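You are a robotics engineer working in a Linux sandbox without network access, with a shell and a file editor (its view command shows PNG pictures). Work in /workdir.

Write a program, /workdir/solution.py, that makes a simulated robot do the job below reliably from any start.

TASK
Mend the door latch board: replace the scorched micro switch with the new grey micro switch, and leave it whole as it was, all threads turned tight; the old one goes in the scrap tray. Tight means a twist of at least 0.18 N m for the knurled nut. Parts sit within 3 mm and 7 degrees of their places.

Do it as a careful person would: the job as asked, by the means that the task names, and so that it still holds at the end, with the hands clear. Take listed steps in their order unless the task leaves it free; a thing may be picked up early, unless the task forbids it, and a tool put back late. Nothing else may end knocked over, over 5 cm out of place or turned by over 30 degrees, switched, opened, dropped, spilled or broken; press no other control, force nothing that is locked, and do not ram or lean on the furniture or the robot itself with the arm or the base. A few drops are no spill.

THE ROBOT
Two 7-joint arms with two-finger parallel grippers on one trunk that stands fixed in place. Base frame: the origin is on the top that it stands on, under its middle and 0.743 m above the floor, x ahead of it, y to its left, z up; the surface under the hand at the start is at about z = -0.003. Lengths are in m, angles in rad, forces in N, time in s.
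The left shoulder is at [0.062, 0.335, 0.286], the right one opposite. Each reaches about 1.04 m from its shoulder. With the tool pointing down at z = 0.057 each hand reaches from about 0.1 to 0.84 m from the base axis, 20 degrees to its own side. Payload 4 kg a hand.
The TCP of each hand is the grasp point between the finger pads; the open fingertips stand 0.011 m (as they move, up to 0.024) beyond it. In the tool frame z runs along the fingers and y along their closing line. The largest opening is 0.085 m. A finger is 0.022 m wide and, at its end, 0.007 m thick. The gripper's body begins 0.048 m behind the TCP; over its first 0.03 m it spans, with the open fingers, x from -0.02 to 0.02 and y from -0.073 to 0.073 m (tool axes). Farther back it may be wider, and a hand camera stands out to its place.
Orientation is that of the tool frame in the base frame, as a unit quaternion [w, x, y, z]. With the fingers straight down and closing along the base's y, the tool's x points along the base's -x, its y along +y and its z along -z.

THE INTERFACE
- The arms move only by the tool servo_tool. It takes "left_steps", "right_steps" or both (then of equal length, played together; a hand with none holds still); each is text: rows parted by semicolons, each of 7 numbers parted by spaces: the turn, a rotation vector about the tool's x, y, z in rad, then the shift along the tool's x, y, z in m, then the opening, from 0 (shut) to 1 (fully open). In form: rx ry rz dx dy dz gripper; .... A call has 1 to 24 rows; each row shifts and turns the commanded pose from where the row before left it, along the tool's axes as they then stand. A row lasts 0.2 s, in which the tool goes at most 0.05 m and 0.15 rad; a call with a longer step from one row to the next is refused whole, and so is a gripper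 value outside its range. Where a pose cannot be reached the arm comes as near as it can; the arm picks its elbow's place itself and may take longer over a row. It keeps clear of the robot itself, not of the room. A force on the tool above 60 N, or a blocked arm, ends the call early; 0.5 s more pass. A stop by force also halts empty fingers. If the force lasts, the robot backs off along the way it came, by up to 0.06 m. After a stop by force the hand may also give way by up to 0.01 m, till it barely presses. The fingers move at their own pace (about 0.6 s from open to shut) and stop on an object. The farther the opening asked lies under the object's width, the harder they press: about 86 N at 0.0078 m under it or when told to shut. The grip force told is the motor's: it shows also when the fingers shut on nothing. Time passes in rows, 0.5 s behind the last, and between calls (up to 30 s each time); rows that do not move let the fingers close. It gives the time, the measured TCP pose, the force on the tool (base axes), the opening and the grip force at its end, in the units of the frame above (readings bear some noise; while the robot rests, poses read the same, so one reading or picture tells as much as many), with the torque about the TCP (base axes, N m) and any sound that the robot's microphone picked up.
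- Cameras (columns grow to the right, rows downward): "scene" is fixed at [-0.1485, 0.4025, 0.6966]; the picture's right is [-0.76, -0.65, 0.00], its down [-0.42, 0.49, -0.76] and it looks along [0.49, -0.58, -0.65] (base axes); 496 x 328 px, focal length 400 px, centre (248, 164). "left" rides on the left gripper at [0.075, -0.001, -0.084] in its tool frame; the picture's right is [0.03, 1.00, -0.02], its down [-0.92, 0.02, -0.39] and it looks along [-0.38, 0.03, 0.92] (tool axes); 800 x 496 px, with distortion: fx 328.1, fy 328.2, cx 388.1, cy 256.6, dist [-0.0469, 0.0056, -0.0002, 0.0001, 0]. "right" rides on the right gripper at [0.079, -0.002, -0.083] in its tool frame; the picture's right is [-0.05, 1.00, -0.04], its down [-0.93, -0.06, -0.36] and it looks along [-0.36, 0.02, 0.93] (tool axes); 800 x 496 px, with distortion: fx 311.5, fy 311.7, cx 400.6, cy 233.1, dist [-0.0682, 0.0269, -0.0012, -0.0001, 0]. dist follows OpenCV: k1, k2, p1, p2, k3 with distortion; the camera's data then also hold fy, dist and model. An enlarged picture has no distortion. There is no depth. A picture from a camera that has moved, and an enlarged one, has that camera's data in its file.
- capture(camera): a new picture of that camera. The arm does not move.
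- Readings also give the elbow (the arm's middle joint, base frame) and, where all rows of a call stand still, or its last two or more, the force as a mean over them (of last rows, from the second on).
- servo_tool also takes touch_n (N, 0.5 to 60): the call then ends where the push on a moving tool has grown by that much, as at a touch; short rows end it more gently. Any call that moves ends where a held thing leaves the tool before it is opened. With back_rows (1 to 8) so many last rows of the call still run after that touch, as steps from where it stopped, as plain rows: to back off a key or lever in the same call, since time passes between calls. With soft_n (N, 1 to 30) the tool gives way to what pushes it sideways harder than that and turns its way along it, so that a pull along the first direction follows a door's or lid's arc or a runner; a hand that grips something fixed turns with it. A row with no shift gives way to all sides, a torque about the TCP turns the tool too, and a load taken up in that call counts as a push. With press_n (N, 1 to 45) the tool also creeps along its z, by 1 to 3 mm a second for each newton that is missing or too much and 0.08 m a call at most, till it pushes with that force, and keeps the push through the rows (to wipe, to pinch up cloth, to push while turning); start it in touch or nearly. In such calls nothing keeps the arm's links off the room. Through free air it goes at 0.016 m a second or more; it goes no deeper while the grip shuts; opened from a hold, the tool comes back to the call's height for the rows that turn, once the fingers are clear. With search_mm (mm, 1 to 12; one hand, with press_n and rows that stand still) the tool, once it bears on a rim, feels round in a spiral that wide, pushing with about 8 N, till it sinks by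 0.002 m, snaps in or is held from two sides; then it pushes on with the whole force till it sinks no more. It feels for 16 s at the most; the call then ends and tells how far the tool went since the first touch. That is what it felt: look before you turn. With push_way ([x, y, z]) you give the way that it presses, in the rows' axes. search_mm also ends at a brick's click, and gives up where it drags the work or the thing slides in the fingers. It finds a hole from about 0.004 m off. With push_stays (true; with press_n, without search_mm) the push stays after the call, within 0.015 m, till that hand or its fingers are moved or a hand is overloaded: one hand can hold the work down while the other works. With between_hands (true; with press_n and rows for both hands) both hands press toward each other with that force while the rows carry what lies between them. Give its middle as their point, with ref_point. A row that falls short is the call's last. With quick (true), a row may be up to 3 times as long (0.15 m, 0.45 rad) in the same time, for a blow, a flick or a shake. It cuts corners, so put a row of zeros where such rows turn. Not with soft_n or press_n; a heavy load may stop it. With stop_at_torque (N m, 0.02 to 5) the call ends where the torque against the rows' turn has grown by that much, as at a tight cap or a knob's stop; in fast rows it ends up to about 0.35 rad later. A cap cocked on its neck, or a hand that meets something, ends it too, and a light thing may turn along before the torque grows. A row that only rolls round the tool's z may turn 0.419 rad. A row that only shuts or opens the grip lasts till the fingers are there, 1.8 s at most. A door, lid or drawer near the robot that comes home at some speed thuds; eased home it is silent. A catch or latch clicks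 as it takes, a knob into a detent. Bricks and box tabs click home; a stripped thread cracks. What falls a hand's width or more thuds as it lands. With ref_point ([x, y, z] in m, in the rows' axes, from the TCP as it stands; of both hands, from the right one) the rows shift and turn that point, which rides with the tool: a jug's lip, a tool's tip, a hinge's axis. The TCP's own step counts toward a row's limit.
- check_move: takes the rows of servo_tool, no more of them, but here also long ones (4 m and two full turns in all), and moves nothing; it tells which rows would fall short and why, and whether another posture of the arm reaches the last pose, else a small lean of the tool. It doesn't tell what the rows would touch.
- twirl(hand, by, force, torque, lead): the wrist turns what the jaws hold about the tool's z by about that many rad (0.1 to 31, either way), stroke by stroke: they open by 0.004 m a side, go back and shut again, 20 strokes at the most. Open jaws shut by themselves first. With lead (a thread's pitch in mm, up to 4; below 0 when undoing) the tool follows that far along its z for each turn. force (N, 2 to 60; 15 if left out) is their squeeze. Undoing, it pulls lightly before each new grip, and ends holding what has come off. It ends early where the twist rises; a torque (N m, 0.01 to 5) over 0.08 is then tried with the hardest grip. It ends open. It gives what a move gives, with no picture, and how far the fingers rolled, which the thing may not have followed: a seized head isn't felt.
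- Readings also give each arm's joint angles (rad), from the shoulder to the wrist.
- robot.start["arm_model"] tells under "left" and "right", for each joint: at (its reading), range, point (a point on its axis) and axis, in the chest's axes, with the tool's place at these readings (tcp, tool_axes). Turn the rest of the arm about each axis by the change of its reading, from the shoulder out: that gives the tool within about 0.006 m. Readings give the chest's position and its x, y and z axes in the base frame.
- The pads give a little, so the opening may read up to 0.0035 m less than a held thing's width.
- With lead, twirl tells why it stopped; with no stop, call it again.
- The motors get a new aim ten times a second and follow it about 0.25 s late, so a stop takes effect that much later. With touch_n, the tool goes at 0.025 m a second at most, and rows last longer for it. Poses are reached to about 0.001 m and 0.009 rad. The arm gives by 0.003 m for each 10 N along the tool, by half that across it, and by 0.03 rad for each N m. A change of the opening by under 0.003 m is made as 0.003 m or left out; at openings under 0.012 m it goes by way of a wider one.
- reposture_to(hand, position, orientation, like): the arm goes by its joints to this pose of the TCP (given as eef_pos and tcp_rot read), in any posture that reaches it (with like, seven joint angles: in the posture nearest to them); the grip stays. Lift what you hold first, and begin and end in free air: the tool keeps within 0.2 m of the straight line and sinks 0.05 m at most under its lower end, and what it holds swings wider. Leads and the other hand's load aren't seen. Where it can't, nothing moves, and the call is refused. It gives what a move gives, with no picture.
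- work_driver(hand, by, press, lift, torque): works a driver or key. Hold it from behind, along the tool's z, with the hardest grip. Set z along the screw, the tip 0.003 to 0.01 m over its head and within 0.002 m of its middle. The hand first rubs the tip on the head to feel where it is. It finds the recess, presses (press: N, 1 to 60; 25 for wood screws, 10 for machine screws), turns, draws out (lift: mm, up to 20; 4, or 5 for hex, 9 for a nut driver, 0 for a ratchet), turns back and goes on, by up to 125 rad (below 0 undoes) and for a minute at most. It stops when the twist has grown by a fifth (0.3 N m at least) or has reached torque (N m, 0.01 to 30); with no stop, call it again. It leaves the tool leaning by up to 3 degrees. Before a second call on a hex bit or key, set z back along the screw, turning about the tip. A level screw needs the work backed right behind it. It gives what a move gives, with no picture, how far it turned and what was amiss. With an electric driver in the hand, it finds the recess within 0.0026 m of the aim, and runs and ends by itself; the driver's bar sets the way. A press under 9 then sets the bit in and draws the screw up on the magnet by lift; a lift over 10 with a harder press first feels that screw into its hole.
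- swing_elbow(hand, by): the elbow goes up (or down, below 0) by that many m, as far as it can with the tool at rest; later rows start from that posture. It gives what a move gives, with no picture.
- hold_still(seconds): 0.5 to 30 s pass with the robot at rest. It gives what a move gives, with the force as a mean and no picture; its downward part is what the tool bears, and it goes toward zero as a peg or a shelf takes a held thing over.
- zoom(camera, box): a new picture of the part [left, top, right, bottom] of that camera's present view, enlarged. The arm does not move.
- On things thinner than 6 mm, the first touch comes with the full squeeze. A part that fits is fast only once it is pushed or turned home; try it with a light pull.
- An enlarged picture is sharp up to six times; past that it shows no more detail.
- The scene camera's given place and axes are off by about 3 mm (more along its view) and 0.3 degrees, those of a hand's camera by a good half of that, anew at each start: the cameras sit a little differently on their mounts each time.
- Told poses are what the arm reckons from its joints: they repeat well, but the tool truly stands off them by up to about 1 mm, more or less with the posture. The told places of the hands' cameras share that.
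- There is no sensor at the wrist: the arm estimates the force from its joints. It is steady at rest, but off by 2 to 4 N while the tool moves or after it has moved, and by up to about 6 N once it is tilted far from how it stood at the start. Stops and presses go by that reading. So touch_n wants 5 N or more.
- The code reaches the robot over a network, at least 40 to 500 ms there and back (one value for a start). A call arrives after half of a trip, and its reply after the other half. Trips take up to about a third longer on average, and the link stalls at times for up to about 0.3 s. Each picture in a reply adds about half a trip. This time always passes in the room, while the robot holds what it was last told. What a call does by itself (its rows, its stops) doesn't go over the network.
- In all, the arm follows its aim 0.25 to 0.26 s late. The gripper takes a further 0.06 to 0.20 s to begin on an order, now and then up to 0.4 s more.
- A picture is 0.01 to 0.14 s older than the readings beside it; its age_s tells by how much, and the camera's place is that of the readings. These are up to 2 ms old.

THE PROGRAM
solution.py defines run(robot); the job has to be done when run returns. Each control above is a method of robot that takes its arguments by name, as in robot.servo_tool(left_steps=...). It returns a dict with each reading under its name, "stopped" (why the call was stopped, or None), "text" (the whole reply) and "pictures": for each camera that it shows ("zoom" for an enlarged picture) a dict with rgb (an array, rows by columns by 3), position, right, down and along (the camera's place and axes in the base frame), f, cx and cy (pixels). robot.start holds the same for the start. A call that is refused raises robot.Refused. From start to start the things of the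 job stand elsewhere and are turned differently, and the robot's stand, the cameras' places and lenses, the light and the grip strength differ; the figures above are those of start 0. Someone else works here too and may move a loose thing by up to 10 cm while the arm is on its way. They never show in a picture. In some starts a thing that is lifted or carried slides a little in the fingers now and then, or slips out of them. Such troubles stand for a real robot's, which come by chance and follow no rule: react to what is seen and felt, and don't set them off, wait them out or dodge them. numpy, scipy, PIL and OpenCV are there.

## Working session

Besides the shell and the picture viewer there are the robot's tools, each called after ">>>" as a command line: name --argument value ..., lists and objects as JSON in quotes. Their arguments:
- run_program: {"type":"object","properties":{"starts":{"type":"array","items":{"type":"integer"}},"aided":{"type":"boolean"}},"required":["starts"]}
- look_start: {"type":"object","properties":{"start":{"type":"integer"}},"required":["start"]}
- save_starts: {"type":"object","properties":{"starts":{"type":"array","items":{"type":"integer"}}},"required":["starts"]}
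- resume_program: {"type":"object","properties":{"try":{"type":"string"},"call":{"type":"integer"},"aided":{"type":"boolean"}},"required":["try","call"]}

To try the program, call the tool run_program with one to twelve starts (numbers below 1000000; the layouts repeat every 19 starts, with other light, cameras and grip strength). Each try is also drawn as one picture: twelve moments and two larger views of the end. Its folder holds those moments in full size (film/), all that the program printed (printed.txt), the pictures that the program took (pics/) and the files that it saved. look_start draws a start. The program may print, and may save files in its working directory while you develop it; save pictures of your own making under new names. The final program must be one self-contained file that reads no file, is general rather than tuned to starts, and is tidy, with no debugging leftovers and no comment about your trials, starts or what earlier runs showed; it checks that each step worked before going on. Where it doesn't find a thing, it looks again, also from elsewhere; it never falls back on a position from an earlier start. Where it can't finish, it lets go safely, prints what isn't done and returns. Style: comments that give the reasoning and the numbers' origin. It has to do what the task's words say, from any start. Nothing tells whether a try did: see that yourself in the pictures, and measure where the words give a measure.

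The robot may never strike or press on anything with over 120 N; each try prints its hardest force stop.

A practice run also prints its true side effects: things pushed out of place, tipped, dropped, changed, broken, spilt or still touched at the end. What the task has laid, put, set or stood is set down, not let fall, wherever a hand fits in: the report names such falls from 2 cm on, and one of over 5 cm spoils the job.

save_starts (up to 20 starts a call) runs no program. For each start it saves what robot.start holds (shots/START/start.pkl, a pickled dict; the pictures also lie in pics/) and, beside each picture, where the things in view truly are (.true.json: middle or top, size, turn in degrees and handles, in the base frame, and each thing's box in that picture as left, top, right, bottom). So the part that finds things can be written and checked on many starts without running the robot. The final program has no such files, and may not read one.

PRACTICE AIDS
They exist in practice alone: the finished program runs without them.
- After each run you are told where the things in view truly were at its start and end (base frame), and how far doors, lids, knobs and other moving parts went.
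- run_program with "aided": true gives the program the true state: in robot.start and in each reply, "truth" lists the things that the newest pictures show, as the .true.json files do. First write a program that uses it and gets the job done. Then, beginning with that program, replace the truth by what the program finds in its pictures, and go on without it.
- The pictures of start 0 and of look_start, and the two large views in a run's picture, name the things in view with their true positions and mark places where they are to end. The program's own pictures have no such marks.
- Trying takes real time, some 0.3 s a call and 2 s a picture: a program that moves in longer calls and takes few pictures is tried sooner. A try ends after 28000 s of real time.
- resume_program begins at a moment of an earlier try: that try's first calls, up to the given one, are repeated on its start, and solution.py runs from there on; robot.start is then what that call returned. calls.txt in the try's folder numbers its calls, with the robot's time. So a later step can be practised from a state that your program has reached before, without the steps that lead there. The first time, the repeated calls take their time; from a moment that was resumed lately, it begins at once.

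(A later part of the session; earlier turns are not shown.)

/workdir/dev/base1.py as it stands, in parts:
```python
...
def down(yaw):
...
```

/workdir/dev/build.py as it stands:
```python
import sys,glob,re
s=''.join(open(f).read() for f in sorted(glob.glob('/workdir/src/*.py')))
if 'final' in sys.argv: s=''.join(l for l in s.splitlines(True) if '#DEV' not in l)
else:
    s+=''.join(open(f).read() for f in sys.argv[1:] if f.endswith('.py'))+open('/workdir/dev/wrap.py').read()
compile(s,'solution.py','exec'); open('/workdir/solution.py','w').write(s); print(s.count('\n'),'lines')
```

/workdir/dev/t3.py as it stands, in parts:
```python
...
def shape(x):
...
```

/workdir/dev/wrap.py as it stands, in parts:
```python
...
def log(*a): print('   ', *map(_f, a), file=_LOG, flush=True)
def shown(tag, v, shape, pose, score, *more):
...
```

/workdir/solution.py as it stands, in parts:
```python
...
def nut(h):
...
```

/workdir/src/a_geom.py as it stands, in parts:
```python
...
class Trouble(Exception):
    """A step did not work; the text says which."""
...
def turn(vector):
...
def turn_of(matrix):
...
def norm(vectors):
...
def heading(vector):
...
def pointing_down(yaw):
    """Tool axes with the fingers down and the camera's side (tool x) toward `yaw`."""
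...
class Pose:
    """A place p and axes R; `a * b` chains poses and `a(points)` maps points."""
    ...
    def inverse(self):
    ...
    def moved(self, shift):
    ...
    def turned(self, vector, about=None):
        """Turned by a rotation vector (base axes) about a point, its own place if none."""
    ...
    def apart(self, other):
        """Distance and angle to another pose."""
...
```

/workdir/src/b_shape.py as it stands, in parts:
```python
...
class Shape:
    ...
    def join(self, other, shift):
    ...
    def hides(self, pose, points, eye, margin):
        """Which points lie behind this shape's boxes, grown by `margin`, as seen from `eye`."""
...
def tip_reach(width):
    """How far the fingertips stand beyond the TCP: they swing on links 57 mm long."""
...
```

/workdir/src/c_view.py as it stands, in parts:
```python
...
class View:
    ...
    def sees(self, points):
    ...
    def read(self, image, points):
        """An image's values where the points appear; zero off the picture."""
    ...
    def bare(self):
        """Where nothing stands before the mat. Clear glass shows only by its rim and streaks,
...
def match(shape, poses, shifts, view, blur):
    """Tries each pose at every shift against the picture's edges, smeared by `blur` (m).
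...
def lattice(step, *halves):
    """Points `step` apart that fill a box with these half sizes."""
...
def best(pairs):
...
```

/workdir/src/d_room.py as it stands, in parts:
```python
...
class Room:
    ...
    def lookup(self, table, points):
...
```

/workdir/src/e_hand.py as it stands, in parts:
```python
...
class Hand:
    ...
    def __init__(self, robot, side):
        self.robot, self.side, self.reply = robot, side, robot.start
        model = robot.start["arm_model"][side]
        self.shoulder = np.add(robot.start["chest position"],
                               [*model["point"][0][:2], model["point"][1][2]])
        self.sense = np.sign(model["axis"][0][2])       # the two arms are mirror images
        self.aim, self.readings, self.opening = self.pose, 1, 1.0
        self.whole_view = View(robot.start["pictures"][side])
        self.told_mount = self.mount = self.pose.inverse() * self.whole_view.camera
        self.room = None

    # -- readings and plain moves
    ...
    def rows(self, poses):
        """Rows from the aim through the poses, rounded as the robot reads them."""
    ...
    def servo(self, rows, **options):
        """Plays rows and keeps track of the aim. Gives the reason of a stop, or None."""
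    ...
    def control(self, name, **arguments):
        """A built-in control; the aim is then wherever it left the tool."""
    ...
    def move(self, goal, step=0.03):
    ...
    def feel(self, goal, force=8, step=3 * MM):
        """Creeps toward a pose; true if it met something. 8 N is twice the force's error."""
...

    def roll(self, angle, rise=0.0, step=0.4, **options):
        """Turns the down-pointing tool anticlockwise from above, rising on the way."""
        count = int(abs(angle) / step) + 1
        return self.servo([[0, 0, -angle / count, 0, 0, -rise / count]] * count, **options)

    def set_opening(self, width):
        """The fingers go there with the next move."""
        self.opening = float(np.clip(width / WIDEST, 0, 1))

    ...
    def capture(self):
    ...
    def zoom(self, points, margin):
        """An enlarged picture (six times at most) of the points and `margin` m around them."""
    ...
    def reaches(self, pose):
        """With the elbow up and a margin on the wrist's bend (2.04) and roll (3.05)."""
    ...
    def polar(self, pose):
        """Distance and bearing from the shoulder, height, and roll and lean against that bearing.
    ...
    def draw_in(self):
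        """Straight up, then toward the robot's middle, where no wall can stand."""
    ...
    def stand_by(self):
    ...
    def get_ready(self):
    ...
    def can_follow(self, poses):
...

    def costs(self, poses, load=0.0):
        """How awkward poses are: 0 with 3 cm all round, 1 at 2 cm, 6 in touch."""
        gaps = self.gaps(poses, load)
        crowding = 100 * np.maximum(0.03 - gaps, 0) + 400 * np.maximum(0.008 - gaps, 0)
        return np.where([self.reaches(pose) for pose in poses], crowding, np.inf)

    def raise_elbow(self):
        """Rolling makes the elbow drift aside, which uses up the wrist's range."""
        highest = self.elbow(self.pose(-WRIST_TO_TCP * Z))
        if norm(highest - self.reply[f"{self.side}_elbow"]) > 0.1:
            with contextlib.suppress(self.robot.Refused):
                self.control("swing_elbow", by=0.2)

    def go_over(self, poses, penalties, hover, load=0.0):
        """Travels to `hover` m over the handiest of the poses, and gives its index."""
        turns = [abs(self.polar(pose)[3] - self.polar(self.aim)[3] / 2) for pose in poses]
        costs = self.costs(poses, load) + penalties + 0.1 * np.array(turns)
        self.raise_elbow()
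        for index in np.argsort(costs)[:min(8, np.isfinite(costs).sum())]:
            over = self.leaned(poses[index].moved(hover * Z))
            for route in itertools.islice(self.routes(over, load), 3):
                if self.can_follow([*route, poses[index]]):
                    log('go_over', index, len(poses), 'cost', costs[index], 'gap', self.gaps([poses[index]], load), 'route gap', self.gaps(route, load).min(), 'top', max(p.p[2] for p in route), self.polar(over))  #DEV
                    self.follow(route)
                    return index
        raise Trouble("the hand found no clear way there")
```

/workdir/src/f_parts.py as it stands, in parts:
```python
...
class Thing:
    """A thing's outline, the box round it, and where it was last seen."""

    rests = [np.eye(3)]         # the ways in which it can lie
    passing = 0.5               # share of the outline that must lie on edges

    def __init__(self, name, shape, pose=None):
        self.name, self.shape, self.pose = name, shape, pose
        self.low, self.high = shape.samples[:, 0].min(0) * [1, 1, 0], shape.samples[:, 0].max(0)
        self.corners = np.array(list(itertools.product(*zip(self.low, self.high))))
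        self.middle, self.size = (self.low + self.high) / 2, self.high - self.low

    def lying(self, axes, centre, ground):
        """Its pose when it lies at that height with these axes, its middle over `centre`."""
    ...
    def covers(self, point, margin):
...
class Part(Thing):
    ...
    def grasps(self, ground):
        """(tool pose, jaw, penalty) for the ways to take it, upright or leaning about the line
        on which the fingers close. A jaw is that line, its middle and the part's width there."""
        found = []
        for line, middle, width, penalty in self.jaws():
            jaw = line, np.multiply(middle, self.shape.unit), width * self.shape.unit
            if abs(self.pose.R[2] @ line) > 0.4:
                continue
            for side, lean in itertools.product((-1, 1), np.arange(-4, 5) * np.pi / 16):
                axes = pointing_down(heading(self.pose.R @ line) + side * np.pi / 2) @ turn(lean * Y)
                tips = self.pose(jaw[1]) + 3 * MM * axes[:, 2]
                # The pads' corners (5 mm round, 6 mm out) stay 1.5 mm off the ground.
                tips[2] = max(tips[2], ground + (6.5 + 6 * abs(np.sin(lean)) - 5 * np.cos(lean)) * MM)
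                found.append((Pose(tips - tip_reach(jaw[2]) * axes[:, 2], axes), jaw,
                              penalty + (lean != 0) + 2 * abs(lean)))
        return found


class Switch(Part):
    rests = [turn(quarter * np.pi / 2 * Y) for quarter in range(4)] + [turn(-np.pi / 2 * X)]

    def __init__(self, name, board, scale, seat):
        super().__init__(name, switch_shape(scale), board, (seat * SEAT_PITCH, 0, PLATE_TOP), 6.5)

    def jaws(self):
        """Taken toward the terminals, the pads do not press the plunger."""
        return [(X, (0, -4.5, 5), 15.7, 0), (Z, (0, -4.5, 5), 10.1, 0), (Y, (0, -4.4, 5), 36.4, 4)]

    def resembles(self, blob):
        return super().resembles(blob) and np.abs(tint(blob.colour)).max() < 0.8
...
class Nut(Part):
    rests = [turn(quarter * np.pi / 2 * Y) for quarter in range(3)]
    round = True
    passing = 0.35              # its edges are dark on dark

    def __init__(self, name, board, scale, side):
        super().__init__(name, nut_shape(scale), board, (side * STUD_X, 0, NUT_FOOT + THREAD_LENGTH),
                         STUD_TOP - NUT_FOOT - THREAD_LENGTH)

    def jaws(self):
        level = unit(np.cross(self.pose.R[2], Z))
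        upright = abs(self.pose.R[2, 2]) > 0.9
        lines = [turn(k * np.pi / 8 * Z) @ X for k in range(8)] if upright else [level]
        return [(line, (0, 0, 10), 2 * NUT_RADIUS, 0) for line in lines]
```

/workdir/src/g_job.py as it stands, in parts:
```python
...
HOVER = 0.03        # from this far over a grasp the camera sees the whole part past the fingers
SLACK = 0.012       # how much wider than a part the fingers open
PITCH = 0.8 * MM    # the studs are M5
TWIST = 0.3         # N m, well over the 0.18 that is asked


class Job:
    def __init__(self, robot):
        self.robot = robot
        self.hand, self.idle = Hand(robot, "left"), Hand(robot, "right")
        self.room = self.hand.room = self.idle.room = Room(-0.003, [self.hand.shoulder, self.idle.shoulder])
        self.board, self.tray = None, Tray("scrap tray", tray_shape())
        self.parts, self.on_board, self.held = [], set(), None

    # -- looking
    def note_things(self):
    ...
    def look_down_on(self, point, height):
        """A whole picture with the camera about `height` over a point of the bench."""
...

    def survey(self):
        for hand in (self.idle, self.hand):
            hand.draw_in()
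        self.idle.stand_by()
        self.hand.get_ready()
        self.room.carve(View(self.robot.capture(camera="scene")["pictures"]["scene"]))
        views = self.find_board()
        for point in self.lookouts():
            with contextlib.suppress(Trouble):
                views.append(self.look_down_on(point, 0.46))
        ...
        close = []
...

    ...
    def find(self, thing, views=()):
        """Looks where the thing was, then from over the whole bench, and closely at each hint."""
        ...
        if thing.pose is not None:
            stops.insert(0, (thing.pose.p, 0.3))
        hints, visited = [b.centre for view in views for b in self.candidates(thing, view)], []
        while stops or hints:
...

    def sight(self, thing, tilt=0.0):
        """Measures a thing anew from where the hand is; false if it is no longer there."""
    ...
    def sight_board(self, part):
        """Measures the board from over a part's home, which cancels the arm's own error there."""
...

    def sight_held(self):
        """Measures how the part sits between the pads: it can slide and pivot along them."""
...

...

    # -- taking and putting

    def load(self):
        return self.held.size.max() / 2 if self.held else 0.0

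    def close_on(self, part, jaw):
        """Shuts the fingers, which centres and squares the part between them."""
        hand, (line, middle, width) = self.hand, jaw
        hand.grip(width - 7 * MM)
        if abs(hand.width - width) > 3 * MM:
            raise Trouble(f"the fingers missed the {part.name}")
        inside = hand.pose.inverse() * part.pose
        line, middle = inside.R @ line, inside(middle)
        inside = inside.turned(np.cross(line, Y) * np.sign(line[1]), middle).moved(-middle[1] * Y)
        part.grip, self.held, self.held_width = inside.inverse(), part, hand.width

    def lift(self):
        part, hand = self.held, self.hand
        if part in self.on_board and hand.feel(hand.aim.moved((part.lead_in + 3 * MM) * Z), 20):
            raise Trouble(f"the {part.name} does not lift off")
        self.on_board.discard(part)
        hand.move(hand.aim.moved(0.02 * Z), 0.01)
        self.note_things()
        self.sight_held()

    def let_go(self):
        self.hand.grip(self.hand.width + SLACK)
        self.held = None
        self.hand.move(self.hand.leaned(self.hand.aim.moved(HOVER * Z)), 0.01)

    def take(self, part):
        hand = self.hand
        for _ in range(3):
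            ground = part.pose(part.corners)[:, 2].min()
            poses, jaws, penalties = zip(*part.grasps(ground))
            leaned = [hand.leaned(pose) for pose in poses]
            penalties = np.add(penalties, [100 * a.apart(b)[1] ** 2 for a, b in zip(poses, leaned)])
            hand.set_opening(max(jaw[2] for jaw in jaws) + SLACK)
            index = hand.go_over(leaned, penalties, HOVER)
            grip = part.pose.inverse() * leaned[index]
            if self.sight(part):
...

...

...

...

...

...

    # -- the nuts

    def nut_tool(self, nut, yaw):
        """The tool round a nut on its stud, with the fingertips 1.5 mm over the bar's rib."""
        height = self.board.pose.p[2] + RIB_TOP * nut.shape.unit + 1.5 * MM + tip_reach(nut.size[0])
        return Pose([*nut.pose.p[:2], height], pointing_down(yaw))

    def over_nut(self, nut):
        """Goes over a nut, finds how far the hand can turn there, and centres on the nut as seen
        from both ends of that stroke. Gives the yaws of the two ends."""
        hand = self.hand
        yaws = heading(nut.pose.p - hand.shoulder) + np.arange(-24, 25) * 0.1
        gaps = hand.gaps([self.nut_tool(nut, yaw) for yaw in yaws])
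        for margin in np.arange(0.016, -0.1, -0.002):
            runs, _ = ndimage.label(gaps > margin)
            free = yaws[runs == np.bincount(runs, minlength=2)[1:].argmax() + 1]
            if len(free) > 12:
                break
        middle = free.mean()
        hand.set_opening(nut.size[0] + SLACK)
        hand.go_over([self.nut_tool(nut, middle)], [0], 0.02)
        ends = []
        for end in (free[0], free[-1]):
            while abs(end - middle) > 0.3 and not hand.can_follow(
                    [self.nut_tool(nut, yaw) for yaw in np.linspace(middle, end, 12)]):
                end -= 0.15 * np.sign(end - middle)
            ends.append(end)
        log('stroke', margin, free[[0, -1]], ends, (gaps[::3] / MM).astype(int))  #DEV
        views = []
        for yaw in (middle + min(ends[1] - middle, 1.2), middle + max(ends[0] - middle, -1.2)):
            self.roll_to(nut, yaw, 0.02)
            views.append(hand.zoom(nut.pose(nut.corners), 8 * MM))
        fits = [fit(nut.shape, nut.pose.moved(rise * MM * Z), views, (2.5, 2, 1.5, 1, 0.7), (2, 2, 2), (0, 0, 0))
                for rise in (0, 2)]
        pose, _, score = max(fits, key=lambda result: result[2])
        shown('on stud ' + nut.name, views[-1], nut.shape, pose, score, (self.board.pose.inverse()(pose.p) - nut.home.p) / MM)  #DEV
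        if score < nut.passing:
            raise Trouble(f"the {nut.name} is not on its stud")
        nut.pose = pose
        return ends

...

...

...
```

View /workdir/dev/m.png

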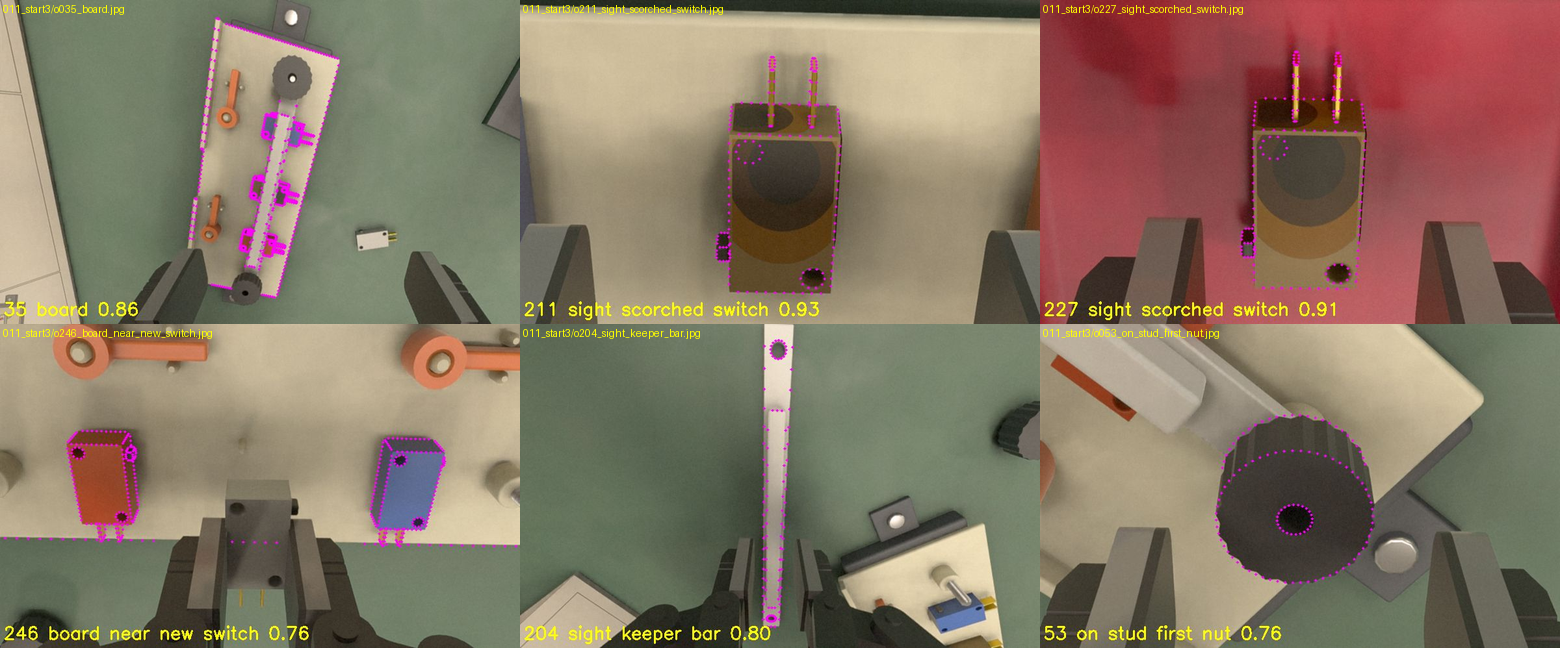

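```bash
cd /workdir && cp -r src src_ctx3 && python3 - <<'EOF'
import re
def sub(f,a,b):
    s=open(f).read(); assert s.count(a)==1,(f,a,s.count(a)); open(f,'w').write(s.replace(a,b))
s=open('src/g_job.py').read()
i=s.index('    # -- taking and putting')
open('src/g_job.py','w').write(s[:i].rstrip('\n')+'\n')

f='src/e_hand.py'
s=open(f).read()
a=s[s.index('    def roll(self'):s.index('    def set_opening')]
sub(f,a,'''    def swing(self, tool, axis, angle, rise=0.0):
        """Turns the tool, which stands about at the pose `tool`, round the upright line through
        `axis`, anticlockwise from above. Only a plain roll may go 0.4 rad in a row."""
        count = int(abs(angle) / (0.4 if tool.R[2, 2] < -0.9999 else 0.14)) + 1
        offset = self.aim * tool.inverse()
        stopped = self.servo(self.rows(
            offset * tool.turned(share * angle * Z, axis).moved(share * rise * Z)
            for share in np.linspace(0, 1, count + 1)[1:]))
        if stopped:
            raise Trouble(stopped)

''')
sub(f,"        self.room = None\n","        self.room, self.whim, self.chance = None, 0.0, np.random.default_rng(0)\n")
a=s[s.index('    def costs(self'):s.index('    def raise_elbow')]
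sub(f,a,'''    def costs(self, poses, load=0.0):
        """How awkward poses are: 0 with 3 cm all round, 1 at 2 cm, and steeply more below that,
        where the arm begins to refuse poses near the robot's own posts."""
        gaps = self.gaps(poses, load)
        crowding = 100 * np.maximum(0.03 - gaps, 0) + 300 * np.maximum(0.019 - gaps, 0)
        return np.where([self.reaches(pose) for pose in poses], crowding, np.inf)

''')
sub(f,'''        """Travels to `hover` m over the handiest of the poses, and gives its index."""
''','''        """Travels to `hover` m over the handiest of the poses, and gives its index. After a
        setback `whim` shuffles near-equal poses, so that the same one is not tried over again."""
''')
sub(f,'''        self.raise_elbow()
        for index in np.argsort(costs)[:min(8, np.isfinite(costs).sum())]:''','''        costs += self.whim * self.chance.random(len(costs))
        self.raise_elbow()
        for index in np.argsort(costs)[:min(20, np.isfinite(costs).sum())]:''')

f='src/f_parts.py'
sub(f,"    rests = [np.eye(3)]         # the ways in which it can lie\n","    rests = [np.eye(3)]         # the ways in which it can lie, by their steps from upright\n")
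sub(f,"np.arange(-4, 5) * np.pi / 16","np.arange(-3, 6) * np.pi / 16")
sub(f,'''        return found


class Switch(Part):
    rests = [turn(quarter * np.pi / 2 * Y) for quarter in range(4)] + [turn(-np.pi / 2 * X)]
''','''        return found

    def rest_for(self, grip):
        """Index of the first rest in which a tool with this grip can set the part down. The hand
        clears the bench up to 40 degrees of lean toward its camera and 60 away from it, so a
        part that has fallen over is righted by a quarter turn with each grasp."""
        rises = np.array([(rest @ grip.R)[2] for rest in self.rests])      # of the tool's axes
        fine = [-0.65 < x < 0.87 and abs(y) < 0.3 and z < 0 for x, y, z in rises]
        return fine.index(True) if any(fine) else int(rises[:, 2].argmin())


class Switch(Part):
    rests = [turn(np.pi / 2 * quarters) for quarters in (0 * X, -X, Y, -Y, 2 * Y)]
''')
sub(f,"    rests = [turn(quarter * np.pi / 2 * Y) for quarter in range(3)]\n    round = True\n","    rests = [turn(np.pi / 2 * quarters) for quarters in (0 * Y, Y, -Y, 2 * Y)]\n    round = True\n")
sub(f,"                         STUD_TOP - NUT_FOOT - THREAD_LENGTH)\n","                         STUD_TOP - NUT_FOOT - THREAD_LENGTH)\n        self.thread, self.screwed_on = THREAD_LENGTH * self.shape.unit, True\n")

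f='src/g_job.py'
s=open(f).read()
sub(f,"TWIST = 0.3         # N m, well over the 0.18 that is asked\n","TWIST = 0.5         # N m: the 0.18 that is asked, and the error of the arm's torque reading\n")
sub(f,"        self.parts, self.on_board, self.held = [], set(), None\n","        self.parts, self.on_board = [], set()\n        self.held, self.held_width, self.missing = None, 0.0, None\n")
a=s[s.index('    def sight_held(self'):]
sub(f,a,'''    def holds(self):
        """Empty fingers close on by 5 mm or more."""
        return self.held is not None and self.hand.width > self.held_width - 3 * MM

    def sight_held(self):
        """Measures how the part sits between the pads, along which it can slide and pivot.
        False if that cannot be made out."""
        part, hand = self.held, self.hand
        if not self.holds():
            raise Trouble(f"the {part.name} slipped out of the fingers")
        view = hand.zoom((hand.pose * part.grip.inverse())(part.corners), 8 * MM)
        start = view.tool * part.grip.inverse()
        for _ in range(2):
            pose, _, score = fit(part.shape, start, [view], (2, 1.5, 1, 0.7), (1.5, 0.5, 0.7),
                                 (0.01, 0.04, 0 if part.round else 0.01), axes=view.tool.R)
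            shown('held ' + part.name, view, part.shape, pose, score, view.tool.R.T @ (pose.p - start.p) / MM, view.tool.R.T @ turn_of(pose.R @ start.R.T))  #DEV
            if score > part.passing - 0.1:
                part.pose, part.grip = pose, pose.inverse() * view.tool
                return True
            pivots = [start.turned(angle * view.tool.R[:, 1], view.tool(0.02 * Z))
                      for angle in np.linspace(-0.5, 0.5, 25)]
            shifts = lattice(1.5 * MM, 9 * MM, 0, 4.5 * MM).reshape(-1, 3) @ view.tool.R.T
            _, start = best(match(part.shape, pivots, shifts, view, MM))
        return False

    def is_home(self, part):
        """Inside what the task allows (3 mm and 7 degrees) by the error of measuring it."""
        distance, angle = part.pose.apart(self.board.pose * part.home)
        return distance < 2.5 * MM and (part.pose.R[2, 2] > 0.99 if part.round else angle < 0.08)
''')
open('src/h_take.py','w').write('''
    # -- taking and putting

    def load(self):
        return self.held.size.max() / 2 if self.held else 0.0

    def close_on(self, part, jaw):
        """Shuts the fingers, which centres and squares the part between them."""
        hand, (line, middle, width) = self.hand, jaw
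        hand.grip(width - 7 * MM)
        if abs(hand.width - width) > 3 * MM:
            raise Trouble(f"the fingers missed the {part.name}")
        inside = hand.pose.inverse() * part.pose
        line, middle = inside.R @ line, inside(middle)
        inside = inside.turned(np.cross(line, Y) * np.sign(line[1]), middle).moved(-middle[1] * Y)
        self.lift(part, inside.inverse())

    def lift(self, part, grip):
        """Draws a gripped part straight up, gently in case it jams on its pins."""
        hand = self.hand
        if part.round:                  # its y is named after the line on which the fingers close
            grip = Pose(R=turn((np.pi / 2 - heading(grip.R[:, 1])) * Z)) * grip
        part.grip, self.held, self.held_width = grip, part, hand.width
        if hand.feel(hand.aim.moved((part.lead_in + 3 * MM) * Z), 20):
            self.held, self.missing = None, part
            raise Trouble(f"the {part.name} does not lift off")
        self.on_board.discard(part)
        hand.move(hand.leaned(hand.aim.moved(0.02 * Z)), 0.01)
        self.note_things()
        self.sight_held()

    def let_go(self):
        self.hand.grip(self.hand.width + SLACK)
        self.held = None
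        self.hand.move(self.hand.leaned(self.hand.aim.moved(HOVER * Z)), 0.01)

    def homes(self, part):
        """A part's poses on the board; a nut goes on whichever way it is turned."""
        return [part.home * Pose(R=turn(k * np.pi / 8 * Z)) for k in range(16 if part.round else 1)]

    def home_cost(self, part, grip):
        """How awkward it is to put a part in with this grip. Between its neighbours the fingers
        have room to lean by about 0.3 rad."""
        if grip.R[2, 2] > -np.cos(0.32):
            return np.inf
        poses = [self.board.pose * home * grip for home in self.homes(part)]
        return self.hand.costs(poses, part.size.max() / 2).min()

    def take(self, part, homeward=False):
        hand = self.hand
        for _ in range(3):
            poses, jaws, penalties = zip(*part.grasps(part.pose(part.corners)[:, 2].min()))
            leaned = [hand.leaned(pose) for pose in poses]
            grips = [part.pose.inverse() * pose for pose in leaned]
            penalties += np.array([100 * a.apart(b)[1] ** 2 for a, b in zip(poses, leaned)])
            if homeward:                # a second grasp costs 5, a further quarter turn 10 more
                penalties += [min(self.home_cost(part, grip), 5) + 10 * min(part.rest_for(grip), 2)
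                              for grip in grips]
            hand.set_opening(max(jaw[2] for jaw in jaws) + SLACK)
            index = hand.go_over(leaned, penalties, HOVER)
            if self.sight(part):
                break
            self.find(part)
        else:
            raise Trouble(f"the {part.name} is never where it was seen")
        goal = part.pose * grips[index]
        hand.set_opening(jaws[index][2] + SLACK)
        hand.move(goal.moved(0.014 * Z))
        if hand.feel(goal) and hand.pose.apart(goal)[0] > 3 * MM:
            raise Trouble(f"the fingers met something over the {part.name}")
        self.close_on(part, jaws[index])

    def lower(self, place, clearance):
        """Lowers the held part from `clearance` over a place until it bears. Gives how far over
        the place it then is."""
        part, hand = self.held, self.hand
        goal = hand.leaned(place * part.grip)
        lowest = (goal * part.grip.inverse())(part.corners)[:, 2].min()
        goal = goal.moved((place(part.corners)[:, 2].min() - lowest) * Z)
        for _ in range(2):                              # the second go trims the aim
            hand.move(goal.moved(clearance * Z), 0.015)
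        if not (hand.feel(goal.moved(-8 * MM * Z), step=2 * MM) and self.holds()):
            raise Trouble(f"the {part.name} did not touch down")
        log('lowered', (hand.pose.p - goal.p) / MM)  #DEV
        return hand.pose.p[2] - goal.p[2]

    def release_at(self, place, tilt=0.0):
        """Lets go of the held part, and sees that it lies there."""
        part = self.missing = self.held
        part.pose = Pose([*(self.hand.pose * part.grip.inverse()).p[:2], place.p[2]], place.R)
        self.let_go()
        if not self.sight(part, tilt):
            self.find(part)
        self.missing = None
        self.note_things()

    def parking_places(self, rest):
        """Poses of the held part on bare mat, and what speaks against each: being far from
        its home, and having less than 45 mm round it for the fingers."""
        part, room = self.held, self.room
        home = self.board.pose * part.home
        spots = room.ground[::2, ::2].reshape(-1, 3)
        spots = spots[norm(spots - home.p) < 0.35]
        spine = np.linspace(-0.5, 0.5, 9)[:, None] * np.diag(part.size)[part.size.argmax()]
        places, penalties = [], []
        for angle in np.arange(-6, 6) * np.pi / 6:
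            axes = turn(angle * Z) @ home.R @ rest
            space = room.lookup(room.spare_ground, spots[:, None] + spine @ axes.T).min(1)
            costs = 5 * norm(spots - home.p) + 100 * np.maximum(0.045 - space, 0) + 0.1 * abs(angle)
            for index in np.argsort(costs)[:25]:
                if space[index] > 0.02:
                    places.append(part.lying(axes, spots[index], self.board.pose.p[2]))
                    penalties.append(costs[index])
        if not places:
            raise Trouble(f"there is no room to set the {part.name} down")
        return places, penalties

    def still_bare(self, place):
        """Something may have been moved onto a spot since it was seen bare."""
        part, view = self.held, self.hand.capture()
        ground = self.room.ground * [1, 1, 0] + self.board.pose.p[2] * Z
        near = (np.abs(place.inverse()(ground) - part.middle) < part.size / 2 + 0.012).all(-1)
        near &= view.sees(ground) & ~part.shape.hides(part.pose, ground, view.camera.p, 4 * MM)
        near &= ~view.fingers.hides(view.tool, ground, view.camera.p, 4 * MM)
        taken = near & (view.read(view.mat, ground) == 0)
        self.room.filled[taken, 0] = True
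        self.note_things()
        log('bare?', near.sum(), taken.sum())  #DEV
        return taken.sum() < 2

    def park(self):
        """Sets the held part down on the mat, as nearly upright as the grip allows."""
        part = self.held
        for _ in range(3):
            places, penalties = self.parking_places(part.rests[part.rest_for(part.grip)])
            poses = [place * part.grip for place in places]
            place = places[self.hand.go_over(poses, penalties, HOVER, self.load())]
            if not self.sight_held() or self.still_bare(place):
                break
        self.lower(place, 0.02)
        self.release_at(place)

    def put_aside(self, part):
        if isinstance(part, Nut) and part.screwed_on:
            self.unscrew(part)
            self.park()
        elif any(self.board.covers(point, 0) for point in part.pose([*part.corners, part.middle])):
            self.take(part)
            self.park()

    def fit_in(self, part):
        """Brings a part to its home on the board."""
        hand = self.hand
        if part in self.on_board:
            return
        for bearable in (4, 8, 100, 100):
            self.take(part, homeward=True)
            log('home cost', self.home_cost(part, part.grip))  #DEV
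            if self.home_cost(part, part.grip) < bearable:
                break
            self.park()
        else:
            raise Trouble(f"no grasp of the {part.name} suits its place")
        homes = self.homes(part)
        poses = [self.board.pose * home * part.grip for home in homes]
        home = homes[hand.go_over(poses, 0, part.lead_in + 0.025, self.load())]
        place = self.sight_board(part) * home
        if not self.sight_held():
            raise Trouble(f"the {part.name} sits badly in the fingers")
        short = self.lower(place, part.lead_in + 5 * MM)
        if short > 2 * MM:                              # it stands on the tips of its pins
            before = hand.pose.p[2]
            hand.servo(np.zeros((3, 6)), press_n=12, search_mm=3, push_way=(-hand.aim.R[2]).tolist())
            log('searched', (hand.pose.p[2] - before) / MM)  #DEV
            if short + hand.pose.p[2] - before > 2 * MM:
                raise Trouble(f"the {part.name} does not go into its place")
        self.release_at(place, tilt=0 if part.round else 0.03)
        if not self.is_home(part):
            raise Trouble(f"the {part.name} does not sit in its place")
        self.on_board.add(part)

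    def in_tray(self, part):
        return self.tray.covers(part.pose(part.middle), -0.01)

    def scrap(self, part):
        """Sets a part down on the floor of the tray, in its middle."""
        tray, hand = self.tray, self.hand
        self.take(part)
        rest = min(part.rests, key=lambda axes: (axes @ part.grip.R)[2, 2])
        places = [part.lying(turn(k * np.pi / 6 * Z) @ rest, 0 * Z, 4 * MM) for k in range(12)]
        for _ in range(3):
            poses = [hand.leaned(tray.pose * place * part.grip) for place in places]
            place = places[hand.go_over(poses, 0, 0.08, self.load())]
            if self.sight(tray):
                break
            self.find(tray)
        else:
            raise Trouble("the scrap tray is never where it was seen")
        self.sight_held()
        self.lower(tray.pose * place, 0.02)
        self.release_at(tray.pose * place)
        if not self.in_tray(part):
            raise Trouble(f"the {part.name} does not lie in the tray")
''')
open('src/i_nuts.py','w').write('''
    # -- the nuts

    def nut_tool(self, nut, lean, yaw):
        """The tool round a nut on its stud, with the pads' corners 1.5 mm over the bar's rib."""
        axes = pointing_down(yaw) @ turn(lean * Y)
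        height = self.board.pose.p[2] + RIB_TOP * nut.shape.unit + (1.5 + 6 * abs(lean)) * MM
        return Pose([*nut.pose.p[:2], height] - tip_reach(nut.size[0]) * axes[:, 2], axes)

    def plan_strokes(self, nut):
        """Goes over a nut and finds how the hand can turn it: (lean, least yaw, greatest yaw).
        Beside a post it leans about the line on which the fingers close, which keeps the pads
        square to the nut. Strokes of more than 3.8 rad would swing the elbow far aside."""
        hand, plans, penalties = self.hand, [], []
        yaws = heading(nut.pose.p - hand.shoulder) + np.arange(-24, 25) * 0.1
        for lean in (0, -0.08, 0.08, -0.16, 0.16, -0.24, 0.24):
            gaps = hand.gaps([self.nut_tool(nut, lean, yaw) for yaw in yaws])
            for margin in np.arange(0.018, -0.03, -0.006):
                runs, count = ndimage.label(gaps > margin)
                for run in range(1, count + 1):
                    free = sorted(yaws[runs == run], key=lambda yaw: abs(yaw - yaws.mean()))[:39]
                    plan = lean, min(free), max(free)
                    if len(free) > 10 and plan not in plans:
                        plans.append(plan)
                        penalties.append(2 * (lean != 0) + 10 * abs(lean) - 500 * margin
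                                         + 60 / len(free))
        if not plans:
            raise Trouble(f"there is no room to turn the {nut.name}")
        hand.set_opening(nut.size[0] + SLACK)
        middles = [self.nut_tool(nut, lean, np.mean(ends)) for lean, *ends in plans]
        lean, *ends = plans[hand.go_over(middles, penalties, 0.02)]
        log('stroke', lean, ends)  #DEV
        middle = np.mean(ends)
        for side, inward in enumerate((0.15, -0.15)):
            while abs(ends[side] - middle) > 0.3 and not hand.can_follow(
                    [self.nut_tool(nut, lean, yaw) for yaw in np.linspace(middle, ends[side], 12)]):
                ends[side] += inward
        return lean, *ends

    def roll_to(self, nut, lean, yaw, height=0.0):
        """Brings the open fingers round a nut to this yaw, and trims their place."""
        hand = self.hand
        goal = self.nut_tool(nut, lean, yaw).moved(height * Z)
        angle = hand.polar(goal)[3] - hand.polar(hand.aim)[3]
        hand.swing(goal.turned(-angle * Z, nut.pose.p), nut.pose.p, angle)
        hand.move(goal, 0.005)

    def sight_on_stud(self, nut, lean, first, last):
        """Measures a nut from two sides. Gives how far it stands over its tight seat."""
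        seat = (self.board.pose * nut.home).moved(-nut.thread * Z)
        views = []
        for yaw in np.clip((first + last) / 2 + np.array([1.2, -1.2]), first, last):
            self.roll_to(nut, lean, yaw, 0.02)
            views.append(self.hand.zoom(nut.pose(nut.corners), 8 * MM))
        fits = [fit(nut.shape, seat.moved(share * nut.thread * Z), views, (2.5, 2, 1.5, 1, 0.7),
                    (2, 2, 2), (0, 0, 0)) for share in (0, 0.35, 0.7, 1)]
        pose, _, score = max(fits, key=lambda result: result[2])
        shown('on stud ' + nut.name, views[-1], nut.shape, pose, score, (pose.p - seat.p) / MM)  #DEV
        if score < nut.passing:
            raise Trouble(f"the {nut.name} is not on its stud")
        nut.pose = pose
        return pose.p[2] - seat.p[2]

    def stroke(self, nut, lean, start, end, squeeze):
        """Grips a nut with the opening `squeeze` under its width, and turns it along its thread."""
        hand = self.hand
        self.roll_to(nut, lean, start)
        hand.grip(nut.size[0] - squeeze)
        hand.swing(self.nut_tool(nut, lean, start), nut.pose.p, end - start,
                   (end - start) / (2 * np.pi) * PITCH)
        if abs(hand.width - nut.size[0]) > 2.5 * MM:
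            raise Trouble(f"the fingers lost the {nut.name}")

    def unscrew(self, nut):
        """Turns a nut until a light pull brings it along, and lifts it off."""
        hand = self.hand
        lean, first, last = self.plan_strokes(nut)
        self.sight_on_stud(nut, lean, first, last)
        rise = (last - first) / (2 * np.pi) * PITCH
        for count in range(1, int(2 * nut.thread / rise)):
            self.stroke(nut, lean, first, last, 0.01)
            if count * rise > nut.thread + 0.3 * MM:
                # On a nut that is still fast the arm gives instead, with a pull of about 9 N.
                before = hand.pose
                hand.servo([[0, 0, 0, *(3 * MM * hand.aim.R[2])], [0] * 6])
                if hand.pose.p[2] - before.p[2] > 2 * MM:
                    break
                hand.servo([[0, 0, 0, *(-3 * MM * hand.aim.R[2])]])
            hand.grip(nut.size[0] + 0.008)
        else:
            raise Trouble(f"the {nut.name} does not come off")
        nut.screwed_on = False
        nut.pose = Pose([*nut.pose.p[:2], (self.board.pose * nut.home).p[2]], nut.pose.R)
        self.lift(nut, nut.pose.inverse() * before)

    def bears_twist(self, nut, lean, first, last):
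        """Tightens with the hardest grip; true if the twist rose to what was asked."""
        by = min(1.5, last - first)
        self.roll_to(nut, lean, (first + last + by) / 2)
        stopped = self.hand.control("twirl", by=by, torque=TWIST, lead=PITCH / MM)
        return "torque asked" in (stopped or "")

    def tighten(self, nut):
        """Runs a nut down with a light grip, which slips at about 0.2 N m once it is seated and so
        cannot harm the thread. Then it has to bear the twist twice, and to stand low."""
        lean, first, last = self.plan_strokes(nut)
        self.sight_on_stud(nut, lean, first, last)
        nut.screwed_on = True
        for turns in ((nut.thread + 0.3 * MM) / PITCH, 1, 2, 3):
            for _ in range(int(turns * 2 * np.pi / (last - first)) + 1):
                self.stroke(nut, lean, last, first, 3 * MM)
                self.hand.grip(nut.size[0] + 0.008)
            if all(self.bears_twist(nut, lean, first, last) for _ in range(2)):
                break
        else:
            raise Trouble(f"the {nut.name} does not get tight")
        if self.sight_on_stud(nut, lean, first, last) > nut.thread / 2:
            raise Trouble(f"the {nut.name} sticks short of its seat")
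''')
open('src/j_flow.py','w').write('''
    # -- the whole job

    def scrap_scorched(self):
        """The scorched switch is the darkest of the three: the others are of a bright colour."""
        if self.old is None:
            self.look_down_on(self.board.pose.p, 0.25)
            view = self.hand.zoom([switch.pose(switch.corners) for switch in self.switches], 0.01)
            face = lattice(MM, 5 * MM, 10 * MM, 0).reshape(-1, 3) + self.new.high[2] * Z
            light = [np.median(view.read(view.rgb, switch.pose(face)).max(1)) for switch in self.switches]
            log('light', light)  #DEV
            self.old = self.switches[int(np.argmin(light))]
            self.old.name, self.new.home = "scorched switch", self.old.home
        self.scrap(self.old)

    def recover(self):
        """Backs off upward. What is still held is set down, and what was lost is looked for."""
        hand, part = self.hand, self.held
        hand.servo(np.zeros((3, 6)))                    # lets empty fingers close
        if self.holds():
            hand.move(hand.leaned(hand.aim.moved(HOVER * Z)), 0.005)
            self.sight_held()
            self.park()
        else:
            if part is not None:
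                part.pose, self.missing = hand.pose * part.grip.inverse(), part
            self.let_go()
        if self.missing is not None:
            self.find(self.missing)
            self.missing = None

    def attempt(self, step):
        for setbacks in range(5):
            try:
                self.hand.whim = float(setbacks)
                if setbacks:
                    self.recover()
                return step()
            except (Trouble, self.robot.Refused) as trouble:
                print(f"Setback: {trouble}")
                log('SETBACK', trouble, traceback.format_exc().split(', in ')[-3:])  #DEV
        raise Trouble("five tries failed")

    def steps(self):
        return [
            ("clear the view", self.clear_view),
            ("find the board, the tray and the new switch", self.survey),
            ("take off the first nut", lambda: self.put_aside(self.nuts[0])),
            ("take off the second nut", lambda: self.put_aside(self.nuts[1])),
            ("take off the keeper bar", lambda: self.put_aside(self.bar)),
            ("put the scorched switch in the tray", self.scrap_scorched),
            ("put in the new switch", lambda: self.fit_in(self.new)),
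            ("put back the keeper bar", lambda: self.fit_in(self.bar)),
            ("put on the first nut", lambda: self.fit_in(self.nuts[0])),
            ("put on the second nut", lambda: self.fit_in(self.nuts[1])),
            ("tighten the second nut", lambda: self.tighten(self.nuts[1])),
            ("tighten the first nut", lambda: self.tighten(self.nuts[0])),
            ("take the hand away", self.hand.draw_in)]


def run(robot):
    job = Job(robot)
    steps = job.steps()
    for done, (_, step) in enumerate(steps):
        try:
            job.attempt(step)
        except Trouble:
            print("Not done: " + "; ".join(name for name, _ in steps[done:]))
            return
    print("The board is mended.")
''')
f='src/g_job.py'
sub(f,'''    def survey(self):
        for hand in (self.idle, self.hand):
            hand.draw_in()
        self.idle.stand_by()
        self.hand.get_ready()
''','''    def clear_view(self):
        for hand in (self.idle, self.hand):
            hand.draw_in()
        self.idle.stand_by()
        self.hand.get_ready()

    def survey(self):
''')
sub(f,"        self.parts, self.on_board = [], set()\n","        self.parts, self.on_board, self.old = [], set(), None\n")
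sub(f,'''            stops.insert(0, (thing.pose.p, 0.3))
''','''            stops.insert(0, (np.array([*thing.pose.p[:2], self.board.pose.p[2]]), 0.3))
        self.on_board.discard(thing)
''')
EOF
python3 dev/build.py
```

```text
1593 lines
```

```bash
cd /workdir && cat > dev/ed.py <<'EOF'
def sub(f,a,b):
    import glob
    f=glob.glob('/workdir/src/'+f+'*.py')[0]
    s=open(f).read(); assert s.count(a)==1,(f,a,s.count(a)); open(f,'w').write(s.replace(a,b))
def between(f,a,z,b):
    import glob
    f=glob.glob('/workdir/src/'+f+'*.py')[0]
    s=open(f).read(); assert s.count(a)==1,(f,a,s.count(a)); i=s.index(a); j=s.index(z,i+1) if z else len(s); open(f,'w').write(s[:i]+b+s[j:])
EOF
python3 - <<'EOF'
exec(open('/workdir/dev/ed.py').read())
sub('h','penalties += np.array([100 * a.apart(b)[1] ** 2 for a, b in zip(poses, leaned)])','penalties = np.add(penalties, [100 * a.apart(b)[1] ** 2 for a, b in zip(poses, leaned)])')
EOF
python3 dev/build.py; python3 -m pyflakes solution.py 2>&1 | head
```

```text
1593 lines
python3.13: No module named pyflakes
```

>>> run_program --starts '[62,63,71,58]' --aided true

```text
start 62: the program ran to its end; ended at 1319 s after 734 calls; force stops 0; side effects: none; picture: runs/017_start62/film.png
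truly, at the start (base frame, m): cam lever middle [0.203, -0.163, 0.023], turned -91.0 degrees; cam lever middle [0.201, -0.265, 0.023], turned -91.0 degrees; red micro switch middle [0.155, -0.149, 0.022], turned 179.0 degrees; grey micro switch middle [0.199, -0.387, 0.005], turned -170.0 degrees; blue micro switch middle [0.153, -0.253, 0.022], turned 179.0 degrees; keeper bar middle [0.159, -0.2, 0.036], turned -91.0 degrees; knurled nut middle [0.161, -0.111, 0.043], turned 132.0 degrees; knurled nut middle [0.157, -0.288, 0.042], turned -91.0 degrees; scorched micro switch middle [0.154, -0.201, 0.022], turned 179.0 degrees; latch scrap top [0.24, 0.075, 0.003], turned -85.0 degrees; latch leaflet middle [0.481, -0.226, 0.13], turned -96.0 degrees; travel mug middle [0.28, -0.564, 0.087], turned 166.0 degrees; scrap tray middle [0.24, 0.075, 0.012], turned -85.0 degrees; switch carton middle [0.54, 0.266, 0.036], turned -43.0 degrees
truly, at the end (base frame, m): cam lever middle [0.203, -0.163, 0.023], turned -91.0 degrees; cam lever middle [0.201, -0.265, 0.023], turned -91.0 degrees; red micro switch middle [0.155, -0.149, 0.022], turned 179.0 degrees; grey micro switch middle [0.154, -0.201, 0.022], turned 179.0 degrees; blue micro switch middle [0.152, -0.252, 0.022], turned 179.0 degrees; keeper bar middle [0.158, -0.199, 0.036], turned -91.0 degrees; knurled nut middle [0.161, -0.111, 0.042], turned 72.0 degrees; knurled nut middle [0.157, -0.288, 0.042], turned 152.0 degrees; scorched micro switch middle [0.243, 0.074, 0.009], turned 155.0 degrees; latch scrap top [0.24, 0.075, 0.003], turned -85.0 degrees; switch carton middle [0.54, 0.266, 0.036], turned -43.0 degrees
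The board is mended.

start 63: the program ran to its end; ended at 453 s after 273 calls; force stops 0; side effects: latch monitor is still touched; picture: runs/017_start63/film.png
truly, at the start (base frame, m): cam lever middle [0.223, -0.101, 0.018], turned -94.0 degrees; cam lever middle [0.217, -0.188, 0.018], turned -94.0 degrees; red micro switch middle [0.183, -0.086, 0.017], turned 176.0 degrees; grey micro switch middle [-0.016, -0.291, 0.002], turned 75.0 degrees; keeper bar middle [0.183, -0.13, 0.029], turned -94.0 degrees; knurled nut middle [0.189, -0.054, 0.034], turned -94.0 degrees; knurled nut middle [0.178, -0.206, 0.034], turned -94.0 degrees; latch scrap top [0.274, 0.142, 0.001], turned -107.0 degrees; vinegar bottle middle [0.553, -0.536, 0.134], turned -20.0 degrees; tumbler middle [0.388, -0.506, 0.043], turned 130.0 degrees; latch leaflet middle [0.498, -0.139, 0.135], turned -88.0 degrees; switch carton middle [0.571, 0.307, 0.032], turned -27.0 degrees
truly, at the end (base frame, m): cam lever middle [0.223, -0.101, 0.018], turned -94.0 degrees; cam lever middle [0.217, -0.188, 0.018], turned -94.0 degrees; red micro switch middle [0.182, -0.086, 0.017], turned 176.0 degrees; grey micro switch middle [-0.014, -0.288, 0.026], turned 72.0 degrees; blue micro switch middle [0.175, -0.175, 0.017], turned 176.0 degrees; keeper bar middle [0.06, -0.141, 0.004], turned -124.0 degrees; knurled nut middle [0.141, 0.02, 0.004], turned 134.0 degrees; knurled nut middle [0.1, -0.2, 0.004], turned 115.0 degrees; scorched micro switch middle [0.275, 0.142, 0.006], turned 163.0 degrees; latch scrap top [0.274, 0.142, 0.001], turned -107.0 degrees
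Setback: the new switch slipped out of the fingers
    result = getattr(arr, method)(*args, **kwds)
numpy._core._exceptions._UFuncNoLoopError: ufunc 'multiply' did not contain a loop with signature matching types (dtype('<U138'), dtype('float64')) -> None

start 71: the program ran to its end; ended at 387 s after 237 calls; force stops 0; side effects: latch scorched is still touched; picture: runs/017_start71/film.png
truly, at the start (base frame, m): cam lever middle [0.48, 0.01, 0.02], turned -179.0 degrees; cam lever middle [0.393, 0.008, 0.02], turned -179.0 degrees; red micro switch middle [0.491, 0.052, 0.019], turned 91.0 degrees; grey micro switch middle [0.277, 0.16, 0.004], turned 164.0 degrees; blue micro switch middle [0.402, 0.05, 0.019], turned 91.0 degrees; keeper bar middle [0.448, 0.047, 0.031], turned -179.0 degrees; knurled nut middle [0.523, 0.048, 0.036], turned -27.0 degrees; knurled nut middle [0.372, 0.045, 0.035], turned -179.0 degrees; scorched micro switch middle [0.447, 0.051, 0.019], turned 91.0 degrees; latch scrap top [0.739, -0.01, 0.003], turned 178.0 degrees; latch leaflet middle [0.442, -0.275, 0.14], turned -178.0 degrees; kitchen cleaner spray middle [0.581, 0.211, 0.134], turned 76.0 degrees; pepper mill middle [0.368, 0.344, 0.089], turned -13.0 degrees; latte mug middle [0.772, 0.211, 0.067], turned 16.0 degrees
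truly, at the end (base frame, m): cam lever middle [0.48, 0.01, 0.02], turned -179.0 degrees; cam lever middle [0.393, 0.008, 0.02], turned -179.0 degrees; red micro switch middle [0.491, 0.052, 0.019], turned 91.0 degrees; grey micro switch middle [0.277, 0.16, 0.004], turned 164.0 degrees; blue micro switch middle [0.402, 0.05, 0.019], turned 91.0 degrees; keeper bar middle [0.42, 0.12, 0.007], turned -179.0 degrees; knurled nut middle [0.6, 0.06, 0.007], turned -176.0 degrees; knurled nut middle [0.28, 0.041, 0.007], turned -6.0 degrees; scorched micro switch middle [0.741, -0.012, 0.009], turned 118.0 degrees; latch scrap top [0.741, -0.01, 0.003], turned 178.0 degrees; scrap tray middle [0.741, -0.01, 0.012], turned 178.0 degrees; latte mug middle [0.772, 0.211, 0.067], turned 16.0 degrees; kitchen cleaner spray middle [0.581, 0.211, 0.134], turned 76.0 degrees; switch carton middle [0.892, -0.247, 0.033], turned 173.0 degrees; latch leaflet middle [0.442, -0.275, 0.14], turned -178.0 degrees
Setback: the scorched switch did not touch down
    result = getattr(arr, method)(*args, **kwds)
numpy._core._exceptions._UFuncNoLoopError: ufunc 'multiply' did not contain a loop with signature matching types (dtype('<U122'), dtype('float64')) -> None

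start 58: the program ran to its end; ended at 939 s after 517 calls; force stops 0; side effects: none; picture: runs/017_start58/film.png
truly, at the start (base frame, m): cam lever middle [0.264, -0.131, 0.017], turned -86.0 degrees; cam lever middle [0.269, -0.219, 0.017], turned -86.0 degrees; red micro switch middle [0.221, -0.122, 0.016], turned -176.0 degrees; grey micro switch middle [0.127, -0.244, 0.001], turned 37.0 degrees; blue micro switch middle [0.227, -0.212, 0.016], turned -176.0 degrees; keeper bar middle [0.228, -0.166, 0.029], turned -86.0 degrees; knurled nut middle [0.224, -0.089, 0.033], turned -86.0 degrees; knurled nut middle [0.233, -0.243, 0.033], turned -86.0 degrees; scorched micro switch middle [0.224, -0.167, 0.016], turned -176.0 degrees; latch scrap top [0.289, 0.103, 0.0], turned -85.0 degrees; tumbler middle [0.41, -0.632, 0.042], turned -13.0 degrees; latte mug middle [0.25, -0.643, 0.064], turned 143.0 degrees; latch leaflet middle [0.468, -0.263, 0.134], turned -97.0 degrees; switch carton middle [0.543, 0.264, 0.03], turned -24.0 degrees; scrap tray middle [0.289, 0.103, 0.01], turned -85.0 degrees
truly, at the end (base frame, m): cam lever middle [0.264, -0.131, 0.017], turned -86.0 degrees; cam lever middle [0.269, -0.219, 0.017], turned -86.0 degrees; red micro switch middle [0.221, -0.122, 0.016], turned -176.0 degrees; grey micro switch middle [0.225, -0.167, 0.016], turned -177.0 degrees; blue micro switch middle [0.227, -0.212, 0.016], turned -176.0 degrees; keeper bar middle [0.228, -0.165, 0.029], turned -87.0 degrees; knurled nut middle [0.224, -0.089, 0.033], turned 30.0 degrees; knurled nut middle [0.233, -0.243, 0.033], turned 33.0 degrees; scorched micro switch middle [0.292, 0.102, 0.005], turned -175.0 degrees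; latch scrap top [0.289, 0.103, 0.0], turned -85.0 degrees; scrap tray middle [0.289, 0.103, 0.01], turned -85.0 degrees; switch carton middle [0.543, 0.264, 0.03], turned -24.0 degrees
The board is mended.
```

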